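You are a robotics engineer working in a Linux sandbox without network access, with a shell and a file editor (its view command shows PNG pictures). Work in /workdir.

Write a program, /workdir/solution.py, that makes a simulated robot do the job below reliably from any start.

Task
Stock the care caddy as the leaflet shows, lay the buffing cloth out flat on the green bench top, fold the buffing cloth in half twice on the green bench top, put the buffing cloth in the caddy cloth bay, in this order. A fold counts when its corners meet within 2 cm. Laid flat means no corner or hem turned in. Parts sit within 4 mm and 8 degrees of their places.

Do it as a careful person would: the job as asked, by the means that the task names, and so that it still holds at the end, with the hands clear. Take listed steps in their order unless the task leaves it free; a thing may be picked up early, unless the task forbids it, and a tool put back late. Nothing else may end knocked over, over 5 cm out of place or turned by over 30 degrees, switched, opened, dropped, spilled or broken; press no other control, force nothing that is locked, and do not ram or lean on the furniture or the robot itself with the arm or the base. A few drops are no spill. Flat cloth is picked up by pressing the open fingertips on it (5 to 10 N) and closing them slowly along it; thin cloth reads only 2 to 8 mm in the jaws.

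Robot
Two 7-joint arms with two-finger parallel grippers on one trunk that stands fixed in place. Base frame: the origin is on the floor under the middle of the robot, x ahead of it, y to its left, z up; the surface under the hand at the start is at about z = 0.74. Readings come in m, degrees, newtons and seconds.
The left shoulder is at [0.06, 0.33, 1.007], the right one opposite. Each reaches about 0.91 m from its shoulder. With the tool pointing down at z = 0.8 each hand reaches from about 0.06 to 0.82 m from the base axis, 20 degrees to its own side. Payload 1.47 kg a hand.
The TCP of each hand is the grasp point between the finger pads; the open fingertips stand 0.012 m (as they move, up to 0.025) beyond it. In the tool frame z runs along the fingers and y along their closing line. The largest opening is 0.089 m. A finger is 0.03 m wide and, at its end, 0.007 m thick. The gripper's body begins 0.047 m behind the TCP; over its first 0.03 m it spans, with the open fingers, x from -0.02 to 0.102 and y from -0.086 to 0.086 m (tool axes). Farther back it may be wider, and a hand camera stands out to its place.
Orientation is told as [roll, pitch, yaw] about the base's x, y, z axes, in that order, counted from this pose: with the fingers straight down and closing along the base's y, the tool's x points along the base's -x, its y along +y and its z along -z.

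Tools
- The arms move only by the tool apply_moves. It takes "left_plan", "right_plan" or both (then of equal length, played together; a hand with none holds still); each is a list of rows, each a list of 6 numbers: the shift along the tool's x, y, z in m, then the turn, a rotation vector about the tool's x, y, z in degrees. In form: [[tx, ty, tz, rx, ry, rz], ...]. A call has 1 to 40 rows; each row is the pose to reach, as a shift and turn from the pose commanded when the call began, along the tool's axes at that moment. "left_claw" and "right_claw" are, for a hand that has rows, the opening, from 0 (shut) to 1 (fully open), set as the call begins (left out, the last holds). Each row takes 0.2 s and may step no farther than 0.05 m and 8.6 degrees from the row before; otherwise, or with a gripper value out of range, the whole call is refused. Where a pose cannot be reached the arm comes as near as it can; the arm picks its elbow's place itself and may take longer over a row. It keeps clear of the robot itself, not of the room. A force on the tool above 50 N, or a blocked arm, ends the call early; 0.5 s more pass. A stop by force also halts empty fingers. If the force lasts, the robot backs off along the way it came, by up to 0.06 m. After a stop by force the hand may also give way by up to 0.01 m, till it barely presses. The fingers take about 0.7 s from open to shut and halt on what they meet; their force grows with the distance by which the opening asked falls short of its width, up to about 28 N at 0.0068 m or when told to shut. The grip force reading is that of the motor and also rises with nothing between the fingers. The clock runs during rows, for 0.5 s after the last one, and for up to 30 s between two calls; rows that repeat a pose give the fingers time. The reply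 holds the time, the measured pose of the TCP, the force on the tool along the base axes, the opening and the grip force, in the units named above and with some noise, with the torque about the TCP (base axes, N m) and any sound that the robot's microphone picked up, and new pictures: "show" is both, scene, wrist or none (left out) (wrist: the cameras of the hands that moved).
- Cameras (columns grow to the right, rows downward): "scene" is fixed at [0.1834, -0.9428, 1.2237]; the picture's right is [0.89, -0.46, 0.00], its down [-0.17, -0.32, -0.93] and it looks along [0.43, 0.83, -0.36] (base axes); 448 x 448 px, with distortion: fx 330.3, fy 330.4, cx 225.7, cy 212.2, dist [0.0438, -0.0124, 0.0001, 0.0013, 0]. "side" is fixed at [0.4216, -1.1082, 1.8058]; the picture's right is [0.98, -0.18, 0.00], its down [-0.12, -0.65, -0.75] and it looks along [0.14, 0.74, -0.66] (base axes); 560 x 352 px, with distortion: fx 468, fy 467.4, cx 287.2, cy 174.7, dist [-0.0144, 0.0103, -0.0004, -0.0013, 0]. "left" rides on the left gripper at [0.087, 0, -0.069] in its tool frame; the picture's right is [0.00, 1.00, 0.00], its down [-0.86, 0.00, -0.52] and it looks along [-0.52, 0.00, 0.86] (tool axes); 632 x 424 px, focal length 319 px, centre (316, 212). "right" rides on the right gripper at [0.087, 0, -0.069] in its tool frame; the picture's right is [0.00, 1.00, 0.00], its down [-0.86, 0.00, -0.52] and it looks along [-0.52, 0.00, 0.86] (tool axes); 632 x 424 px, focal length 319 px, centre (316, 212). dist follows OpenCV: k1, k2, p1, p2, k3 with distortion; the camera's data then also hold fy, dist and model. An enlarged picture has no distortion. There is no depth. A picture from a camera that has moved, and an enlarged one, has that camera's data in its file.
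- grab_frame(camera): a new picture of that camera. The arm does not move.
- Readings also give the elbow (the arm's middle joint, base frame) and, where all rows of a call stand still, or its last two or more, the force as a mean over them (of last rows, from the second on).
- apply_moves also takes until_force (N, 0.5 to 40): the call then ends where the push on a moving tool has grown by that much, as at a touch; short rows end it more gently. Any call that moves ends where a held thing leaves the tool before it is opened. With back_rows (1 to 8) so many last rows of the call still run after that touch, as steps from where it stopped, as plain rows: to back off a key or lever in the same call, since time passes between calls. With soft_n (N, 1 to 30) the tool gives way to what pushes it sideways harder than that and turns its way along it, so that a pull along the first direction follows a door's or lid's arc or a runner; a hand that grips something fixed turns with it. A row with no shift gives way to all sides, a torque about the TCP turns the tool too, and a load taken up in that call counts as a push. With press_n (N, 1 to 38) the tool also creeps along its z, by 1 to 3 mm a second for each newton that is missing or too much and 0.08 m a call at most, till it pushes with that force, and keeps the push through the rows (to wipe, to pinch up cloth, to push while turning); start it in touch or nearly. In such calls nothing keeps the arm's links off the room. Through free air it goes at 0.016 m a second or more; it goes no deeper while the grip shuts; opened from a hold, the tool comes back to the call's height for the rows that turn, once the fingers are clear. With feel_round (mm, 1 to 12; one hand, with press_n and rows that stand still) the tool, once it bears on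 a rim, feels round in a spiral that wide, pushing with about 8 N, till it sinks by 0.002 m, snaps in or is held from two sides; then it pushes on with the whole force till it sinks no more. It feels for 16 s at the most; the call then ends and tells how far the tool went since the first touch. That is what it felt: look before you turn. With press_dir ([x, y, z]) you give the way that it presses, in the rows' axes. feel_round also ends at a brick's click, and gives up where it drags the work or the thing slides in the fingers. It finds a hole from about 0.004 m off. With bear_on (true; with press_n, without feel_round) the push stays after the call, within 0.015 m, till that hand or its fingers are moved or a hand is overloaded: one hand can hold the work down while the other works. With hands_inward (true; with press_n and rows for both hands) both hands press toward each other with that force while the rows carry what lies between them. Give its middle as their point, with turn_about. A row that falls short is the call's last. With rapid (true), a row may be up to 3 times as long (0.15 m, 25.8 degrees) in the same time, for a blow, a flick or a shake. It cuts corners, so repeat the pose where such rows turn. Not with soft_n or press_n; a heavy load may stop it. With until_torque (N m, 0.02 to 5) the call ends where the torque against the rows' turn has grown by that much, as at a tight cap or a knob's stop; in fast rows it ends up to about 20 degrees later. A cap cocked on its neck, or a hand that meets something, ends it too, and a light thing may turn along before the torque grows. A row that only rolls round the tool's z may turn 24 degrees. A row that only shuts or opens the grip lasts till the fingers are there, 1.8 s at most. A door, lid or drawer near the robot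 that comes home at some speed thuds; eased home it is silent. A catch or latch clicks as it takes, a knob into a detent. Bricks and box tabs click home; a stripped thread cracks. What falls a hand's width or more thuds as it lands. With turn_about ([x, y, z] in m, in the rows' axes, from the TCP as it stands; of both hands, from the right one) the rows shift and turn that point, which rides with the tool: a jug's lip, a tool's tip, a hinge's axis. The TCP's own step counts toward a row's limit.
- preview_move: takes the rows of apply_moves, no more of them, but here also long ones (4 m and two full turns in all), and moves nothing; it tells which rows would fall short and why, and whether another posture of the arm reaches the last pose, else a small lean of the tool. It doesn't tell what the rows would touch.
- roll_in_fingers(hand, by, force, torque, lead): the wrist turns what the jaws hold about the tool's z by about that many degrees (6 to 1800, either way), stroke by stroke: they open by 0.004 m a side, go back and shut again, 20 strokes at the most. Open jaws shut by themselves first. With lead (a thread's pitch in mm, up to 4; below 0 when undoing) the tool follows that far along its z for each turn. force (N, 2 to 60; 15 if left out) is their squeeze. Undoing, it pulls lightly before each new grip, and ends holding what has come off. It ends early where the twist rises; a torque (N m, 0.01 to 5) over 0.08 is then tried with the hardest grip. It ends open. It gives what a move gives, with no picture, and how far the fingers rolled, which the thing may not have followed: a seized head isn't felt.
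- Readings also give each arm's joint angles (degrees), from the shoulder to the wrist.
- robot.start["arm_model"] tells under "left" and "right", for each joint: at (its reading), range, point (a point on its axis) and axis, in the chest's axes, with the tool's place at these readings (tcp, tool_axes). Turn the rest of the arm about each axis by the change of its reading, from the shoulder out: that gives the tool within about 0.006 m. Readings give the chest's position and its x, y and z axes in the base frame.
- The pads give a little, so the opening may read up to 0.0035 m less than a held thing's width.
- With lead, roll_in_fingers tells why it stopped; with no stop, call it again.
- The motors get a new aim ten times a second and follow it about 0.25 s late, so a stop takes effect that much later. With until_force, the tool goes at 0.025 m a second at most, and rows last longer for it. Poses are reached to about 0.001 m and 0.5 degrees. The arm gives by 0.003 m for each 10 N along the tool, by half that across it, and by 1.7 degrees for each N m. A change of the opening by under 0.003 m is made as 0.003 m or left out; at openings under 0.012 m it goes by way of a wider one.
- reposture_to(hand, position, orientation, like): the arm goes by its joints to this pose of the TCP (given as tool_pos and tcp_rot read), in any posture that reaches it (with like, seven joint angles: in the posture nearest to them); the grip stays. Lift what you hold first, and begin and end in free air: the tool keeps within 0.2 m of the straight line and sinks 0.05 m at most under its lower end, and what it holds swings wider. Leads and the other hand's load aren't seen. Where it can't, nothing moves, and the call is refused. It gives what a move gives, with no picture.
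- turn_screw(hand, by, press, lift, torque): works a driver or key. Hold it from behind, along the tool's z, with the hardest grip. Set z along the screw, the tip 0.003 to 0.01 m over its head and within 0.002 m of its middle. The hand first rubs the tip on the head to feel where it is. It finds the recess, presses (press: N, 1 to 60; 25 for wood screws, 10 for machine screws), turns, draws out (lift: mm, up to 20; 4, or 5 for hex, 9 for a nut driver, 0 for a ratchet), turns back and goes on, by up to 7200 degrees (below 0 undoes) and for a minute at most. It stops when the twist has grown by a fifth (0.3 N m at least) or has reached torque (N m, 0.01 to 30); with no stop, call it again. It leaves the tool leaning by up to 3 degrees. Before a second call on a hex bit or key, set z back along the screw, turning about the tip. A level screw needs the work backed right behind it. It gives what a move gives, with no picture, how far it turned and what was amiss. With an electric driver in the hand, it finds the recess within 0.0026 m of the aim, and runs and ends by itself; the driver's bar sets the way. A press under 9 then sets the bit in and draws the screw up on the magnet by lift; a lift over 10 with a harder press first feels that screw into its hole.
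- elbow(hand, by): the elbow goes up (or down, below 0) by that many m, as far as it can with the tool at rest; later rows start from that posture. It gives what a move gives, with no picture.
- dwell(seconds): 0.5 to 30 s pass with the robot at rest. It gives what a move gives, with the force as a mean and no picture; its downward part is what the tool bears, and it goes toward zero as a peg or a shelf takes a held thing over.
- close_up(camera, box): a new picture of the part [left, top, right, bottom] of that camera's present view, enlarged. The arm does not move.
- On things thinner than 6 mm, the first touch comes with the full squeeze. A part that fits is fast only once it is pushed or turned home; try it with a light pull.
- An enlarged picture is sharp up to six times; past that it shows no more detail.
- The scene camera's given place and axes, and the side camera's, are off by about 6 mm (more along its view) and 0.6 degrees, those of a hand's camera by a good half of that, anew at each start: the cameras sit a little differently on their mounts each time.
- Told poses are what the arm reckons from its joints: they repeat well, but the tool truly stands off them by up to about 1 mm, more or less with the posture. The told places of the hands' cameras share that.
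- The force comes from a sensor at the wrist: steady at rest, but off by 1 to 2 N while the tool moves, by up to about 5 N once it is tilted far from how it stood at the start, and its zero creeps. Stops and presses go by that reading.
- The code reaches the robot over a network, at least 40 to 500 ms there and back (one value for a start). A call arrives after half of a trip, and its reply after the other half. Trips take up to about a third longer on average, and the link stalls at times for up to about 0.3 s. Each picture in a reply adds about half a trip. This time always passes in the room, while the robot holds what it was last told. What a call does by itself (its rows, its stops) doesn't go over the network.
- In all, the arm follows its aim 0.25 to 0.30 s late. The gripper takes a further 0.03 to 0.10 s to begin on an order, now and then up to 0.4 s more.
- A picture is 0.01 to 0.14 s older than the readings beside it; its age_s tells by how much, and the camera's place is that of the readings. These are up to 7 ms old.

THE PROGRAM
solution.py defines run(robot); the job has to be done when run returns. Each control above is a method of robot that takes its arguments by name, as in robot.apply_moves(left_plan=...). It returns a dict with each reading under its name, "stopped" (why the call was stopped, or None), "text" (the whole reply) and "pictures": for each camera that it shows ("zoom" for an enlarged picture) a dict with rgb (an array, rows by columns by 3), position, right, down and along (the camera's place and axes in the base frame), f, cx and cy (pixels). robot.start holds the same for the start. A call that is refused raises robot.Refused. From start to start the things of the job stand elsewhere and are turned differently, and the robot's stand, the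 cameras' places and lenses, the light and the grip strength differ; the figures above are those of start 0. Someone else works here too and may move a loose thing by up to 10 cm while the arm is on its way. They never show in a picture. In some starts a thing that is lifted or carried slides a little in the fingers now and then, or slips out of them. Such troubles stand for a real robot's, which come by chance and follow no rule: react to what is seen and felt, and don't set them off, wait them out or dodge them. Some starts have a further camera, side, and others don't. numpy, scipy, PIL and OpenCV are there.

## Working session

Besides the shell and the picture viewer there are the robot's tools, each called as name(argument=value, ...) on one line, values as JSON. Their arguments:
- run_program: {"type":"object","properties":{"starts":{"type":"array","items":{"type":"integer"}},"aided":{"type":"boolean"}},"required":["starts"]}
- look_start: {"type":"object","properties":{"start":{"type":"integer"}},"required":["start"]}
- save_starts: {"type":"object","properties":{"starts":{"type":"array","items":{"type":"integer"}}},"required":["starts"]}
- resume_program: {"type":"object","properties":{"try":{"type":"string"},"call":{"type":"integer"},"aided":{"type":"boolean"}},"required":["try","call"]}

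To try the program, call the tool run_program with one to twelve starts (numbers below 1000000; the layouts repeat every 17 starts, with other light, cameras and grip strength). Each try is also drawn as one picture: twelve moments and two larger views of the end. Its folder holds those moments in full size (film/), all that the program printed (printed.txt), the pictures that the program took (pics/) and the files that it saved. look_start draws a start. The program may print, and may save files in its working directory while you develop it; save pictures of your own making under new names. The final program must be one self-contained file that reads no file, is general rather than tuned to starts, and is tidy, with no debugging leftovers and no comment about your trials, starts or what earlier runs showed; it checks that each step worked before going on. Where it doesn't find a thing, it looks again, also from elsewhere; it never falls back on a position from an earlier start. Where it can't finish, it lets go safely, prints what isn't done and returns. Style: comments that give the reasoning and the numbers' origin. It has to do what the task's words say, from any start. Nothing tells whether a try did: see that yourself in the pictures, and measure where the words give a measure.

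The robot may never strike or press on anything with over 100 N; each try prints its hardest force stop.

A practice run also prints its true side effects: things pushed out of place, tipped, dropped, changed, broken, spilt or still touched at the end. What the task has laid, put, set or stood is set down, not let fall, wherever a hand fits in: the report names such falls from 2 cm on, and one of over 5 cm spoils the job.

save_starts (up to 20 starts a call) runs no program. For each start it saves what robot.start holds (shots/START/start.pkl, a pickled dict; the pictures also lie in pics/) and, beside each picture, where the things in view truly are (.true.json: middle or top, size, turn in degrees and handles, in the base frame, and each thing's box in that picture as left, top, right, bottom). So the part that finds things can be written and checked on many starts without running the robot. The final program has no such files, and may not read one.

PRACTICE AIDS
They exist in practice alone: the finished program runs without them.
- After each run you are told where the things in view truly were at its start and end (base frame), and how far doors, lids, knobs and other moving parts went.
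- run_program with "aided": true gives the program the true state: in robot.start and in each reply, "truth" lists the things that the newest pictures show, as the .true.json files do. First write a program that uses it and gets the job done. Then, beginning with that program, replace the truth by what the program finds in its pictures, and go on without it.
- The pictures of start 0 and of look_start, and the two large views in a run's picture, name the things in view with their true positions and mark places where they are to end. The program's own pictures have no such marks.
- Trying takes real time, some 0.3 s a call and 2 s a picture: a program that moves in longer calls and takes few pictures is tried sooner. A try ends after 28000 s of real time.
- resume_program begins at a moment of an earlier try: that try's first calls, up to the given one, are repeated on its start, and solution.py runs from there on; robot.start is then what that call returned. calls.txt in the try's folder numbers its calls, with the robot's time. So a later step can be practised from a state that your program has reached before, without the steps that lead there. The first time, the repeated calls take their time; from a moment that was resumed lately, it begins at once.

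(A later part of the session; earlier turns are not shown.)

run_program(starts=[17,18,19,20,21,22,24,25,29,31,32,33], aided=true)

```text
start 17: the program ran to its end; ended at 999 s after 560 calls; force stops 0; side effects: none; picture: runs/098_start17/film.png
truly, at the start (base frame, m): guitar polish bottle middle [0.393, -0.368, 0.796], turned -91.0 degrees; lemon oil bottle middle [0.301, -0.284, 0.789], turned 161.0 degrees; fret paste tin middle [0.343, -0.108, 0.753], turned 46.0 degrees; string cleaner stick middle [0.376, -0.268, 0.78], turned 46.0 degrees; fret eraser middle [0.445, 0.059, 0.754], turned -123.0 degrees; dusting brush middle [0.466, -0.008, 0.79], turned -83.0 degrees; buffing cloth middle [0.529, 0.203, 0.759], its own corners [[0.486, 0.209, 0.741], [0.553, 0.142, 0.741], [0.571, 0.15, 0.801], [0.548, 0.329, 0.742]], 25% lying open; green bench top top [0.677, 0.035, 0.74], turned 90.0 degrees; caddy cloth bay top [0.532, -0.136, 0.746], turned 90.0 degrees; care caddy middle [0.532, -0.202, 0.757], turned -90.0 degrees
truly, at the end (base frame, m): guitar polish bottle middle [0.599, -0.329, 0.804], turned -91.0 degrees; lemon oil bottle middle [0.598, -0.26, 0.797], turned -160.0 degrees; fret paste tin middle [0.531, -0.329, 0.775], turned -174.0 degrees; string cleaner stick middle [0.535, -0.262, 0.788], turned 45.0 degrees; fret eraser middle [0.467, -0.327, 0.774], turned -90.0 degrees; dusting brush middle [0.472, -0.26, 0.798], turned -118.0 degrees; buffing cloth middle [0.455, 0.148, 0.744], its own corners [[0.352, 0.014, 0.748], [0.381, 0.305, 0.742], [0.616, 0.272, 0.745], [0.566, -0.006, 0.747]], 81% lying open; green bench top top [0.677, 0.035, 0.74], turned 90.0 degrees; caddy cloth bay top [0.532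, -0.136, 0.746], turned 90.0 degrees; care caddy middle [0.532, -0.202, 0.757], turned -90.0 degrees

start 18: the program ran to its end; ended at 865 s after 505 calls; force stops 0; side effects: none; picture: runs/098_start18/film.png
truly, at the start (base frame, m): guitar polish bottle middle [0.472, -0.277, 0.796], turned -102.0 degrees; lemon oil bottle middle [0.44, -0.167, 0.789], turned 165.0 degrees; fret paste tin middle [0.452, 0.079, 0.753], turned -10.0 degrees; string cleaner stick middle [0.455, -0.377, 0.78], turned -75.0 degrees; fret eraser middle [0.649, 0.032, 0.754], turned 3.0 degrees; dusting brush middle [0.504, -0.018, 0.79], turned -80.0 degrees; buffing cloth middle [0.573, 0.195, 0.76], its own corners [[0.522, 0.193, 0.741], [0.558, 0.101, 0.741], [0.502, 0.182, 0.759], [0.661, 0.281, 0.741]], 21% lying open; green bench top top [0.777, 0.035, 0.74], turned 90.0 degrees; caddy cloth bay top [0.632, -0.136, 0.746], turned 90.0 degrees; care caddy middle [0.632, -0.202, 0.757], turned -90.0 degrees
truly, at the end (base frame, m): guitar polish bottle middle [0.699, -0.329, 0.804], turned -102.0 degrees; lemon oil bottle middle [0.698, -0.261, 0.797], turned -134.0 degrees; fret paste tin middle [0.631, -0.331, 0.775], turned -104.0 degrees; string cleaner stick middle [0.637, -0.262, 0.788], turned -75.0 degrees; fret eraser middle [0.565, -0.323, 0.781], turned 91.0 degrees; dusting brush middle [0.4, -0.092, 0.75], turned -25.0 degrees; buffing cloth middle [0.444, 0.172, 0.744], its own corners [[0.366, 0.312, 0.744], [0.38, 0.039, 0.741], [0.389, 0.024, 0.748], [0.365, 0.306, 0.747]], 49% lying open; green bench top top [0.777, 0.035, 0.74], turned 90.0 degrees; caddy cloth bay top [0.632, -0.136, 0.746], turned 90.0 degrees;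 care caddy middle [0.632, -0.202, 0.757], turned -90.0 degrees

start 19: the program ran to its end; ended at 901 s after 476 calls; force stops 0; side effects: none; picture: runs/098_start19/film.png
truly, at the start (base frame, m): guitar polish bottle middle [0.354, -0.129, 0.796], turned 0.0 degrees; lemon oil bottle middle [0.486, 0.029, 0.789], turned -49.0 degrees; fret paste tin middle [0.429, -0.204, 0.753], turned -172.0 degrees; string cleaner stick middle [0.405, -0.314, 0.78], turned -56.0 degrees; fret eraser middle [0.359, 0.0, 0.754], turned -66.0 degrees; dusting brush middle [0.546, 0.051, 0.79], turned -124.0 degrees; buffing cloth middle [0.515, 0.221, 0.758], its own corners [[0.478, 0.229, 0.741], [0.504, 0.122, 0.741], [0.451, 0.195, 0.745], [0.596, 0.329, 0.741]], 23% lying open; green bench top top [0.727, 0.035, 0.74], turned 90.0 degrees; caddy cloth bay top [0.582, -0.136, 0.746], turned 90.0 degrees; care caddy middle [0.582, -0.202, 0.757], turned -90.0 degrees
truly, at the end (base frame, m): guitar polish bottle middle [0.648, -0.33, 0.804], turned 0.0 degrees; lemon oil bottle middle [0.649, -0.261, 0.797], turned 11.0 degrees; fret paste tin middle [0.581, -0.33, 0.775], turned -12.0 degrees; string cleaner stick middle [0.585, -0.261, 0.788], turned -146.0 degrees; fret eraser middle [0.516, -0.328, 0.774], turned -90.0 degrees; dusting brush middle [0.522, -0.26, 0.798], turned -164.0 degrees; buffing cloth middle [0.518, 0.154, 0.743], its own corners [[0.437, 0.308, 0.749], [0.667, 0.284, 0.743], [0.648, -0.002, 0.751], [0.425, 0.02, 0.746]], 87% lying open; green bench top top [0.727, 0.035, 0.74], turned 90.0 degrees; caddy cloth bay top [0.582, -0.136, 0.746], turned 90.0 degrees; care caddy middle [0.582, -0.202, 0.757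], turned -90.0 degrees

start 20: the program ran to its end; ended at 863 s after 488 calls; force stops 0; side effects: none; picture: runs/098_start20/film.png
truly, at the start (base frame, m): guitar polish bottle middle [0.301, -0.248, 0.796], turned -48.0 degrees; lemon oil bottle middle [0.368, -0.177, 0.789], turned 104.0 degrees; fret paste tin middle [0.392, 0.165, 0.753], turned 108.0 degrees; string cleaner stick middle [0.344, -0.328, 0.78], turned 72.0 degrees; fret eraser middle [0.383, -0.397, 0.754], turned -46.0 degrees; dusting brush middle [0.424, 0.021, 0.79], turned -87.0 degrees; buffing cloth middle [0.555, 0.188, 0.762], its own corners [[0.511, 0.191, 0.741], [0.57, 0.113, 0.741], [0.512, 0.174, 0.767], [0.63, 0.291, 0.741]], 23% lying open; green bench top top [0.677, 0.035, 0.74], turned 90.0 degrees; caddy cloth bay top [0.532, -0.136, 0.746], turned 90.0 degrees; care caddy middle [0.532, -0.202, 0.757], turned -90.0 degrees
truly, at the end (base frame, m): guitar polish bottle middle [0.598, -0.33, 0.804], turned -52.0 degrees; lemon oil bottle middle [0.599, -0.261, 0.797], turned 164.0 degrees; fret paste tin middle [0.533, -0.329, 0.775], turned -170.0 degrees; string cleaner stick middle [0.535, -0.262, 0.788], turned 72.0 degrees; fret eraser middle [0.466, -0.328, 0.774], turned -90.0 degrees; dusting brush middle [0.473, -0.259, 0.798], turned -36.0 degrees; buffing cloth middle [0.463, 0.268, 0.754], its own corners [[0.496, 0.142, 0.741], [0.454, 0.351, 0.763], [0.457, 0.227, 0.781], [0.458, 0.229, 0.743]], 26% lying open; green bench top top [0.677, 0.035, 0.74], turned 90.0 degrees; caddy cloth bay top [0.532, -0.136, 0.746], turned 90.0 degrees; care caddy middle [0.532, -0.202, 0.757], turned -90.0 degrees
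solution.py:2652: RuntimeWarning: invalid value encountered in arccos
  if tag not in ('carried','open','op','up'): print(f"#{s.rig.n} t={r['clock']:.0f} {tag}",*[f"{h[0]}{f(s.fingertip(h))} yaw{bearing(-s.rig.pose(h)[1][:,0])%360:.0f} ln{np.degrees(np.arccos(-s.rig.pose(h)[1][2,2])):.0f} sw{np.degrees(Chain.swivel(s.rig.chain[h].forward(s.rig.joints()[h])[2])):.0f} F{r[h+'_wrist_force']} w{r[h+'_gripper_width']*1e3:.1f}" for h in hands],*[f(x) for x in a])

start 21: the program crashed; ended at 1021 s after 574 calls; force stops 0; side effects: none; picture: runs/098_start21/film.png
truly, at the start (base frame, m): guitar polish bottle middle [0.384, -0.277, 0.796], turned -124.0 degrees; lemon oil bottle middle [0.405, 0.113, 0.789], turned 51.0 degrees; fret paste tin middle [0.38, -0.13, 0.753], turned 21.0 degrees; string cleaner stick middle [0.313, -0.243, 0.78], turned 66.0 degrees; fret eraser middle [0.343, -0.404, 0.754], turned 131.0 degrees; dusting brush middle [0.406, 0.041, 0.79], turned -118.0 degrees; buffing cloth middle [0.571, 0.201, 0.761], its own corners [[0.522, 0.175, 0.741], [0.596, 0.086, 0.741], [0.515, 0.154, 0.75], [0.576, 0.353, 0.741]], 25% lying open; green bench top top [0.677, 0.035, 0.74], turned 90.0 degrees; caddy cloth bay top [0.532, -0.136, 0.746], turned 90.0 degrees; care caddy middle [0.532, -0.202, 0.757], turned -90.0 degrees
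truly, at the end (base frame, m): guitar polish bottle middle [0.599, -0.329, 0.804], turned -124.0 degrees; lemon oil bottle middle [0.598, -0.261, 0.797], turned 6.0 degrees; fret paste tin middle [0.532, -0.328, 0.775], turned -121.0 degrees; string cleaner stick middle [0.536, -0.261, 0.788], turned 65.0 degrees; fret eraser middle [0.466, -0.328, 0.774], turned 90.0 degrees; dusting brush middle [0.473, -0.26, 0.798], turned -78.0 degrees; buffing cloth middle [0.459, 0.263, 0.753], its own corners [[0.432, 0.241, 0.742], [0.473, 0.178, 0.741], [0.454, 0.139, 0.741], [0.432, 0.257, 0.744]], 30% lying open; green bench top top [0.677, 0.035, 0.74], turned 90.0 degrees; caddy cloth bay top [0.532, -0.136, 0.746], turned 90.0 degrees
Traceback (most recent call last):
  File "solution.py", line 2679, in run
    for h in HANDS: b.park(h)
                    ~~~~~~^^^
  File "solution.py", line 1247, in park
    self.travel(hand, (pos, attitude(180)), grip=0.03)
    ~~~~~~~~~~~^^^^^^^^^^^^^^^^^^^^^^^^^^^^^^^^^^^^^^^
  File "solution.py", line 1238, in travel
    reply = rig.play({hand: path or [pose]}, **options)
  File "solution.py", line 2595, in play
    try: return super().play(paths,**k)
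                ~~~~~~~~~~~~^^^^^^^^^^^
  File "solution.py", line 370, in play
    raise Failed(f"there is no clear way for the {' and '.join(paths)} arm")
<run_path>.Failed: there is no clear way for the left arm

start 22: the program ran to its end; ended at 845 s after 470 calls; force stops 0; side effects: none; picture: runs/098_start22/film.png
truly, at the start (base frame, m): guitar polish bottle middle [0.313, -0.271, 0.796], turned -43.0 degrees; lemon oil bottle middle [0.381, -0.307, 0.789], turned 110.0 degrees; fret paste tin middle [0.362, -0.105, 0.753], turned -145.0 degrees; string cleaner stick middle [0.324, -0.195, 0.78], turned -144.0 degrees; fret eraser middle [0.461, 0.058, 0.754], turned -138.0 degrees; dusting brush middle [0.373, -0.033, 0.79], turned -64.0 degrees; buffing cloth middle [0.484, 0.199, 0.76], its own corners [[0.437, 0.175, 0.741], [0.488, 0.11, 0.741], [0.421, 0.15, 0.763], [0.538, 0.288, 0.744]], 21% lying open; green bench top top [0.677, 0.085, 0.74], turned 90.0 degrees; caddy cloth bay top [0.532, -0.086, 0.746], turned 90.0 degrees; care caddy middle [0.532, -0.152, 0.757], turned -90.0 degrees
truly, at the end (base frame, m): guitar polish bottle middle [0.599, -0.28, 0.804], turned -38.0 degrees; lemon oil bottle middle [0.598, -0.212, 0.797], turned 172.0 degrees; fret paste tin middle [0.531, -0.279, 0.775], turned 8.0 degrees; string cleaner stick middle [0.536, -0.213, 0.788], turned -143.0 degrees; fret eraser middle [0.465, -0.278, 0.774], turned -90.0 degrees; dusting brush middle [0.472, -0.211, 0.798], turned -104.0 degrees; buffing cloth middle [0.551, 0.223, 0.742], its own corners [[0.648, 0.051, 0.747], [0.371, 0.12, 0.741], [0.452, 0.401, 0.741], [0.73, 0.321, 0.743]], 98% lying open; green bench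 top top [0.677, 0.085, 0.74], turned 90.0 degrees; caddy cloth bay top [0.532, -0.086, 0.746], turned 90.0 degrees; care caddy middle [0.532, -0.152, 0.757], turned -90.0 degrees

start 24: the program ran to its end; ended at 953 s after 547 calls; force stops 0; side effects: none; picture: runs/098_start24/film.png
truly, at the start (base frame, m): guitar polish bottle middle [0.365, -0.163, 0.796], turned -120.0 degrees; lemon oil bottle middle [0.333, -0.273, 0.789], turned 77.0 degrees; fret paste tin middle [0.32, 0.146, 0.753], turned -50.0 degrees; string cleaner stick middle [0.285, -0.28, 0.78], turned -107.0 degrees; fret eraser middle [0.343, -0.029, 0.754], turned 161.0 degrees; dusting brush middle [0.341, 0.026, 0.79], turned -79.0 degrees; buffing cloth middle [0.458, 0.246, 0.763], its own corners [[0.408, 0.25, 0.741], [0.428, 0.142, 0.741], [0.392, 0.236, 0.796], [0.547, 0.356, 0.741]], 23% lying open; green bench top top [0.677, 0.135, 0.74], turned 90.0 degrees; caddy cloth bay top [0.532, -0.036, 0.746], turned 90.0 degrees; care caddy middle [0.532, -0.102, 0.757], turned -90.0 degrees; care kit leaflet middle [0.841, -0.05, 0.873], turned -89.0 degrees
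truly, at the end (base frame, m): guitar polish bottle middle [0.599, -0.229, 0.804], turned -120.0 degrees; lemon oil bottle middle [0.598, -0.161, 0.797], turned 137.0 degrees; fret paste tin middle [0.532, -0.23, 0.775], turned 31.0 degrees; string cleaner stick middle [0.537, -0.161, 0.788], turned 173.0 degrees; fret eraser middle [0.467, -0.227, 0.774], turned 90.0 degrees; dusting brush middle [0.472, -0.159, 0.798], turned -79.0 degrees; buffing cloth middle [0.411, 0.232, 0.742], its own corners [[0.527, 0.065, 0.741], [0.346, 0.145, 0.748], [0.283, 0.394, 0.741], [0.576, 0.355, 0.741]], 93% lying open; green bench top top [0.677, 0.135, 0.74], turned 90.0 degrees; caddy cloth bay top [0.532, -0.036, 0.746], turned 90.0 degrees; care caddy middle [0.532, -0.102, 0.757], turned -90.0 degrees; preamp valve middle [0.631, -0.56, 0.786], turned -90.0 degrees

start 25: the program crashed; ended at 203 s after 122 calls; force stops 0; side effects: none; picture: runs/098_start25/film.png
truly, at the start (base frame, m): guitar polish bottle middle [0.425, -0.294, 0.796], turned 102.0 degrees; lemon oil bottle middle [0.397, -0.032, 0.789], turned 66.0 degrees; fret paste tin middle [0.39, -0.108, 0.753], turned -176.0 degrees; string cleaner stick middle [0.447, -0.206, 0.78], turned 14.0 degrees; fret eraser middle [0.354, -0.169, 0.754], turned 158.0 degrees; dusting brush middle [0.397, 0.1, 0.79], turned -61.0 degrees; buffing cloth middle [0.532, 0.272, 0.762], its own corners [[0.487, 0.279, 0.741], [0.52, 0.2, 0.741], [0.488, 0.265, 0.787], [0.623, 0.382, 0.742]], 22% lying open; green bench top top [0.727, 0.085, 0.74], turned 90.0 degrees; caddy cloth bay top [0.582, -0.086, 0.746], turned 90.0 degrees; care caddy middle [0.582, -0.152, 0.757], turned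 -90.0 degrees; care kit leaflet middle [0.813, -0.124, 0.873], turned -94.0 degrees
truly, at the end (base frame, m): guitar polish bottle middle [0.649, -0.28, 0.804], turned 103.0 degrees; lemon oil bottle middle [0.648, -0.212, 0.797], turned 126.0 degrees; fret paste tin middle [0.581, -0.281, 0.775], turned -96.0 degrees; string cleaner stick middle [0.586, -0.212, 0.788], turned 14.0 degrees; fret eraser middle [0.517, -0.278, 0.774], turned 90.0 degrees; dusting brush middle [0.523, -0.21, 0.798], turned -101.0 degrees; buffing cloth middle [0.473, 0.255, 0.751], its own corners [[0.575, 0.165, 0.741], [0.459, 0.077, 0.741], [0.479, 0.268, 0.741], [0.493, 0.364, 0.744]], 56% lying open; green bench top top [0.727, 0.085, 0.74], turned 90.0 degrees; caddy cloth bay top [0.582, -0.086, 0.746], turned 90.0 degrees
Traceback (most recent call last):
  File "solution.py", line 2679, in run
    for h in HANDS: b.park(h)
                    ~~~~~~^^^
  File "solution.py", line 1247, in park
    self.travel(hand, (pos, attitude(180)), grip=0.03)
    ~~~~~~~~~~~^^^^^^^^^^^^^^^^^^^^^^^^^^^^^^^^^^^^^^^
  File "solution.py", line 1238, in travel
    reply = rig.play({hand: path or [pose]}, **options)
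  File "solution.py", line 2595, in play
    try: return super().play(paths,**k)
                ~~~~~~~~~~~~^^^^^^^^^^^
  File "solution.py", line 370, in play
    raise Failed(f"there is no clear way for the {' and '.join(paths)} arm")
<run_path>.Failed: there is no clear way for the left arm

start 29: the program ran to its end; ended at 761 s after 377 calls; force stops 0; side effects: none; picture: runs/098_start29/film.png
truly, at the start (base frame, m): guitar polish bottle middle [0.301, -0.18, 0.796], turned 37.0 degrees; lemon oil bottle middle [0.37, -0.057, 0.789], turned 36.0 degrees; fret paste tin middle [0.308, 0.043, 0.753], turned 35.0 degrees; string cleaner stick middle [0.31, -0.047, 0.78], turned 146.0 degrees; fret eraser middle [0.356, 0.217, 0.754], turned -167.0 degrees; dusting brush middle [0.421, 0.234, 0.79], turned -113.0 degrees; buffing cloth middle [0.554, 0.369, 0.765], its own corners [[0.506, 0.347, 0.741], [0.6, 0.295, 0.741], [0.508, 0.337, 0.797], [0.563, 0.488, 0.741]], 19% lying open; green bench top top [0.677, 0.235, 0.74], turned 90.0 degrees; caddy cloth bay top [0.532, 0.064, 0.746], turned 90.0 degrees; care caddy middle [0.532, -0.002, 0.757], turned -90.0 degrees
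truly, at the end (base frame, m): guitar polish bottle middle [0.599, -0.13, 0.804], turned 38.0 degrees; lemon oil bottle middle [0.598, -0.062, 0.797], turned 96.0 degrees; fret paste tin middle [0.531, -0.13, 0.775], turned 135.0 degrees; string cleaner stick middle [0.536, -0.063, 0.788], turned 147.0 degrees; fret eraser middle [0.467, -0.129, 0.774], turned -90.0 degrees; dusting brush middle [0.473, -0.06, 0.798], turned -113.0 degrees; buffing cloth middle [0.478, 0.482, 0.755], its own corners [[0.451, 0.345, 0.741], [0.477, 0.493, 0.745], [0.392, 0.576, 0.741], [0.537, 0.478, 0.75]], 28% lying open; green bench top top [0.677, 0.235, 0.74], turned 90.0 degrees; caddy cloth bay top [0.532, 0.064, 0.746], turned 90.0 degrees; preamp valve middle [0.631, -0.46, 0.786], turned -90.0 degrees; care caddy middle [0.532, -0.002, 0.757], turned -90.0 degrees; preamp valve middle [0.631, -0.524, 0.786], turned -90.0 degrees; power valve middle [0.695, -0.46, 0.801], turned -90.0 degrees; preamp valve middle [0.695, -0.524, 0.786], turned -90.0 degrees; valve rack middle [0.695, -0.492, 0.751], turned -90.0 degrees

start 31: the program crashed; ended at 631 s after 302 calls; force stops 0; side effects: none; picture: runs/098_start31/film.png
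truly, at the start (base frame, m): guitar polish bottle middle [0.514, -0.398, 0.796], turned -117.0 degrees; lemon oil bottle middle [0.544, -0.291, 0.789], turned 84.0 degrees; fret paste tin middle [0.502, -0.145, 0.753], turned -29.0 degrees; string cleaner stick middle [0.48, -0.262, 0.78], turned -48.0 degrees; fret eraser middle [0.54, -0.241, 0.754], turned -159.0 degrees; dusting brush middle [0.477, -0.01, 0.79], turned -126.0 degrees; buffing cloth middle [0.665, 0.206, 0.757], its own corners [[0.62, 0.21, 0.741], [0.648, 0.113, 0.741], [0.64, 0.216, 0.748], [0.681, 0.338, 0.741]], 22% lying open; green bench top top [0.827, 0.035, 0.74], turned 90.0 degrees; caddy cloth bay top [0.682, -0.136, 0.746], turned 90.0 degrees; care caddy middle [0.682, -0.202, 0.757], turned -90.0 degrees
truly, at the end (base frame, m): guitar polish bottle middle [0.748, -0.33, 0.804], turned -117.0 degrees; lemon oil bottle middle [0.749, -0.261, 0.797], turned 143.0 degrees; fret paste tin middle [0.682, -0.329, 0.775], turned -59.0 degrees; string cleaner stick middle [0.687, -0.262, 0.788], turned -48.0 degrees; fret eraser middle [0.615, -0.327, 0.774], turned -90.0 degrees; dusting brush middle [0.621, -0.259, 0.798], turned -166.0 degrees; buffing cloth middle [0.574, 0.294, 0.753], its own corners [[0.527, 0.329, 0.76], [0.647, 0.3, 0.771], [0.616, 0.191, 0.741], [0.498, 0.177, 0.746]], 28% lying open; green bench top top [0.827, 0.035, 0.74], turned 90.0 degrees; caddy cloth bay top [0.682, -0.136, 0.746], turned 90.0 degrees
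Traceback (most recent call last):
  File "solution.py", line 2679, in run
    for h in HANDS: b.park(h)
                    ~~~~~~^^^
  File "solution.py", line 1247, in park
    self.travel(hand, (pos, attitude(180)), grip=0.03)
    ~~~~~~~~~~~^^^^^^^^^^^^^^^^^^^^^^^^^^^^^^^^^^^^^^^
  File "solution.py", line 1238, in travel
    reply = rig.play({hand: path or [pose]}, **options)
  File "solution.py", line 2595, in play
    try: return super().play(paths,**k)
                ~~~~~~~~~~~~^^^^^^^^^^^
  File "solution.py", line 370, in play
    raise Failed(f"there is no clear way for the {' and '.join(paths)} arm")
<run_path>.Failed: there is no clear way for the left arm

start 32: the program ran to its end; ended at 243 s after 144 calls; force stops 0; side effects: none; picture: runs/098_start32/film.png
truly, at the start (base frame, m): guitar polish bottle middle [0.327, -0.288, 0.796], turned 5.0 degrees; lemon oil bottle middle [0.269, -0.314, 0.789], turned 17.0 degrees; fret paste tin middle [0.312, -0.213, 0.753], turned -35.0 degrees; string cleaner stick middle [0.241, -0.244, 0.78], turned -46.0 degrees; fret eraser middle [0.261, -0.005, 0.754], turned 46.0 degrees; dusting brush middle [0.355, 0.096, 0.79], turned -52.0 degrees; buffing cloth middle [0.472, 0.24, 0.764], its own corners [[0.431, 0.229, 0.741], [0.485, 0.145, 0.741], [0.425, 0.237, 0.784], [0.522, 0.361, 0.741]], 19% lying open; green bench top top [0.627, 0.085, 0.74], turned 90.0 degrees; caddy cloth bay top [0.482, -0.086, 0.746], turned 90.0 degrees; care caddy middle [0.482, -0.152, 0.757], turned -90.0 degrees
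truly, at the end (base frame, m): guitar polish bottle middle [0.549, -0.28, 0.804], turned 6.0 degrees; lemon oil bottle middle [0.548, -0.211, 0.797], turned 57.0 degrees; fret paste tin middle [0.482, -0.281, 0.775], turned 65.0 degrees; string cleaner stick middle [0.486, -0.213, 0.788], turned 52.0 degrees; fret eraser middle [0.416, -0.278, 0.774], turned 90.0 degrees; dusting brush middle [0.421, -0.21, 0.798], turned -12.0 degrees; buffing cloth middle [0.457, 0.306, 0.751], its own corners [[0.44, 0.349, 0.766], [0.433, 0.357, 0.751], [0.373, 0.155, 0.741], [0.432, 0.237, 0.742]], 41% lying open; green bench top top [0.627, 0.085, 0.74], turned 90.0 degrees; caddy cloth bay top [0.482, -0.086, 0.746], turned 90.0 degrees; care caddy middle [0.482, -0.152, 0.757], turned -90.0 degrees; preamp valve middle [0.581, -0.61, 0.786], turned -90.0 degrees

start 33: the program crashed; ended at 571 s after 303 calls; force stops 0; side effects: none; picture: runs/098_start33/film.png
truly, at the start (base frame, m): guitar polish bottle middle [0.512, -0.39, 0.796], turned 53.0 degrees; lemon oil bottle middle [0.607, 0.042, 0.789], turned -81.0 degrees; fret paste tin middle [0.48, -0.098, 0.753], turned 61.0 degrees; string cleaner stick middle [0.548, -0.098, 0.78], turned -133.0 degrees; fret eraser middle [0.514, -0.233, 0.754], turned -36.0 degrees; dusting brush middle [0.524, 0.08, 0.79], turned -102.0 degrees; buffing cloth middle [0.684, 0.25, 0.758], its own corners [[0.646, 0.248, 0.741], [0.682, 0.154, 0.741], [0.631, 0.237, 0.741], [0.78, 0.337, 0.741]], 25% lying open; green bench top top [0.827, 0.035, 0.74], turned 90.0 degrees; caddy cloth bay top [0.682, -0.136, 0.746], turned 90.0 degrees; care caddy middle [0.682, -0.202, 0.757], turned -90.0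 degrees
truly, at the end (base frame, m): guitar polish bottle middle [0.749, -0.329, 0.804], turned 53.0 degrees; lemon oil bottle middle [0.748, -0.261, 0.797], turned -20.0 degrees; fret paste tin middle [0.682, -0.329, 0.775], turned 172.0 degrees; string cleaner stick middle [0.686, -0.263, 0.788], turned -133.0 degrees; fret eraser middle [0.617, -0.328, 0.774], turned -90.0 degrees; dusting brush middle [0.622, -0.259, 0.798], turned -62.0 degrees; buffing cloth middle [0.617, 0.215, 0.753], its own corners [[0.588, 0.115, 0.741], [0.645, 0.137, 0.777], [0.588, 0.28, 0.747], [0.542, 0.13, 0.741]], 27% lying open; green bench top top [0.827, 0.035, 0.74], turned 90.0 degrees; caddy cloth bay top [0.682, -0.136, 0.746], turned 90.0 degrees
Traceback (most recent call last):
  File "solution.py", line 2679, in run
    for h in HANDS: b.park(h)
                    ~~~~~~^^^
  File "solution.py", line 1247, in park
    self.travel(hand, (pos, attitude(180)), grip=0.03)
    ~~~~~~~~~~~^^^^^^^^^^^^^^^^^^^^^^^^^^^^^^^^^^^^^^^
  File "solution.py", line 1238, in travel
    reply = rig.play({hand: path or [pose]}, **options)
  File "solution.py", line 2595, in play
    try: return super().play(paths,**k)
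                ~~~~~~~~~~~~^^^^^^^^^^^
  File "solution.py", line 370, in play
    raise Failed(f"there is no clear way for the {' and '.join(paths)} arm")
<run_path>.Failed: there is no clear way for the left arm
```

```bash
cd /workdir; ls; ls dev; wc -l dev/*.py; cat dev/sum.py; cat dev/story.py; cat mk.sh
```

```text
__pycache__
dev
dev_bak1
dev_bak10
dev_bak2
dev_bak3
dev_bak4
dev_bak5
dev_bak6
dev_bak7
dev_bak8
dev_bak9
mk.sh
pics
runs
shots
solution.py
start0
summ.py
v
vv.sh
a_motion.py
b_view.py
both.sh
c1.py
c_find.py
d_bench.py
dbg.py
e1.py
e2.py
e3.py
e3h.py
e4.py
e5.py
e_stock.py
ed.py
f_cloth.py
fake.py
fitik.py
g_cloth.py
h_run.py
kin0.py
ld.py
lib0.py
mkres.py
near.pkl
old_g_cloth.txt
quiet.py
r1.py
r2.py
res.py
rows.py
show.py
story.py
sum.py
t_br.py
t_cad.py
t_cal.py
t_cm.py
t_col.py
t_col2.py
t_edge.py
t_er.py
t_f1.py
t_f2.py
t_f3.py
t_find.py
t_h2.py
t_heap.py
t_ih.py
t_item.py
t_item2.py
t_kin.py
t_l.py
t_l2.py
t_l3.py
t_lay.py
t_m.py
t_near.py
t_o.py
t_plan.py
t_prof.py
t_prof2.py
t_reach.py
t_rect.py
t_s.py
t_tab.py
t_v.py
t_w23.py
t_who.py
t_why.py
t_why2.py
t_wood.py
t_ws.py
v.py
wr.py
x0.py
x1.py
x10.py
x11.py
x12.py
x13.py
x14.py
x15.py
x16.py
x17.py
x18.py
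x19.py
x2.py
x20.py
x21.py
x22.py
x23.py
x24.py
x25.py
x26.py
x27.py
x28.py
x3.py
x4.py
x5.py
x6.py
x7.py
x8.py
x9.py
xs.py
   444 dev/a_motion.py
   208 dev/b_view.py
    51 dev/c1.py
   465 dev/c_find.py
   260 dev/d_bench.py
    43 dev/dbg.py
    27 dev/e1.py
    34 dev/e2.py
    10 dev/e3.py
    10 dev/e3h.py
    21 dev/e4.py
    16 dev/e5.py
   319 dev/e_stock.py
     2 dev/ed.py
   172 dev/f_cloth.py
    34 dev/fake.py
    13 dev/fitik.py
   685 dev/g_cloth.py
    15 dev/h_run.py
    33 dev/kin0.py
    38 dev/ld.py
    61 dev/lib0.py
    26 dev/mkres.py
     4 dev/quiet.py
    18 dev/r1.py
    10 dev/r2.py
    13 dev/res.py
    18 dev/rows.py
    15 dev/show.py
    21 dev/story.py
    19 dev/sum.py
     8 dev/t_br.py
    39 dev/t_cad.py
     6 dev/t_cal.py
     9 dev/t_cm.py
    25 dev/t_col.py
    26 dev/t_col2.py
    12 dev/t_edge.py
     8 dev/t_er.py
    19 dev/t_f1.py
    24 dev/t_f2.py
    22 dev/t_f3.py
     7 dev/t_find.py
    12 dev/t_h2.py
    19 dev/t_heap.py
     7 dev/t_ih.py
    19 dev/t_item.py
    16 dev/t_item2.py
    10 dev/t_kin.py
    13 dev/t_l.py
     5 dev/t_l2.py
    18 dev/t_l3.py
    15 dev/t_lay.py
    18 dev/t_m.py
     9 dev/t_near.py
     8 dev/t_o.py
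    55 dev/t_plan.py
    11 dev/t_prof.py
    12 dev/t_prof2.py
    14 dev/t_reach.py
    11 dev/t_rect.py
     6 dev/t_s.py
    21 dev/t_tab.py
    21 dev/t_v.py
    13 dev/t_w23.py
     4 dev/t_who.py
    31 dev/t_why.py
    19 dev/t_why2.py
    12 dev/t_wood.py
     6 dev/t_ws.py
     1 dev/v.py
    21 dev/wr.py
    25 dev/x0.py
    14 dev/x1.py
    10 dev/x10.py
    32 dev/x11.py
    14 dev/x12.py
    11 dev/x13.py
    14 dev/x14.py
    14 dev/x15.py
    10 dev/x16.py
    18 dev/x17.py
    22 dev/x18.py
    32 dev/x19.py
    21 dev/x2.py
    22 dev/x20.py
    25 dev/x21.py
    10 dev/x22.py
    55 dev/x23.py
    36 dev/x24.py
    68 dev/x25.py
    16 dev/x26.py
    37 dev/x27.py
    95 dev/x28.py
    28 dev/x3.py
    27 dev/x4.py
    36 dev/x5.py
    32 dev/x6.py
     9 dev/x7.py
    23 dev/x8.py
    18 dev/x9.py
    10 dev/xs.py
  4521 total
import sys,glob,re
for d in sorted(glob.glob(f'/workdir/runs/{sys.argv[1]}_*'),key=lambda s:int(s.split('start')[1])):
    out=[]
    for l in open(d+'/log.txt'):
        if 'LOOK' in l:
            m=re.search(r'folds=(\w+) open=([\d.]+)',l); out.append(('F'+m[1]+':' if m[1]!='None' else '')+m[2].lstrip('0'))
        elif ' chose ' in l:
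            v=eval('['+l.split('] [')[-1]); out.append(('I' if v[3] else 'a')+('<' if v[1]<0 else '>')+(str(v[0]) if v[0] else '')+('s' if v[2]<200 else ''))
        elif ' wipe ' in l: out.append('W%d'%l.count('['))
        elif ' fold ' in l: out.append('fold')
        elif ' away ' in l: out.append('away')
        elif ' trail ' in l: out.append('T')
        elif ' stretched' in l: out[-1]+='+'
        elif 'With the cloth' in l: out.append('!!'+l[16:50].strip())
        elif 'BOXED' in l: out.append('BOX')
        elif l.startswith('DONE'): out.append('DONE')
        elif l.startswith('rt'): out.append(l.strip())
        elif 'Error' in l or 'Failed:' in l: out.append('['+l.strip()[-60:]+']')
    print(d.split('/')[-1],' '.join(out))
# story.py RUN_startS [from [to]]: top views and side snapshots in order
exec(open('/workdir/dev/ld.py').read())
import os
ims=[]; N=int(os.environ.get('N',330))
for spec in sys.argv[1:]:
    run,*r=spec.split(':'); lo=int(r[0]) if r and r[0] else 0; hi=int(r[1]) if len(r)>1 else 9999
    run=run.replace('/','_start')
    fs=sorted(glob.glob(f'runs/{run}/p*r.pkl')+([] if os.environ.get('TOP') else glob.glob(f'runs/{run}/x*.pkl')),key=lambda f:int(os.path.basename(f)[1:4]))
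    for f in fs:
        b=os.path.basename(f); n=int(b[1:4])
        if not lo<=n<=hi: continue
        if b[0]=='x':
            im=pickle.load(open(f,'rb'))['pic']['rgb'][:,:,::-1]; h,w=im.shape[:2]; im=np.ascontiguousarray(im[:,max(w-h,0)//2:max(w-h,0)//2+h])
        else:
            d=pickle.load(open(f,'rb'))
            if d['who'] not in ('look','enlarged') or d['pic']['f']<345: continue
            v=load(f); o=outline_of(v)
            if o is None: continue
            im=draw_outline(v,o,d['truth'].get('buffing cloth',{}).get('own_corners'),size=N,span=max(0.25,np.ptp(o.points,axis=0).max()+0.07))
        im=cv2.resize(im,(N,N),interpolation=cv2.INTER_AREA); cv2.putText(im,run.split('start')[1]+' '+b[1:-4],(4,16),0,0.5,(255,255,255),2); ims.append(im)
montage(ims,min(1980//N,len(ims)),size=(N,N)); print(len(ims))
#!/bin/sh
cd /workdir/dev && cat [a-h]_*.py dbg.py "$@" > ../solution.py && python3 -m py_compile ../solution.py && wc -l ../solution.py
```

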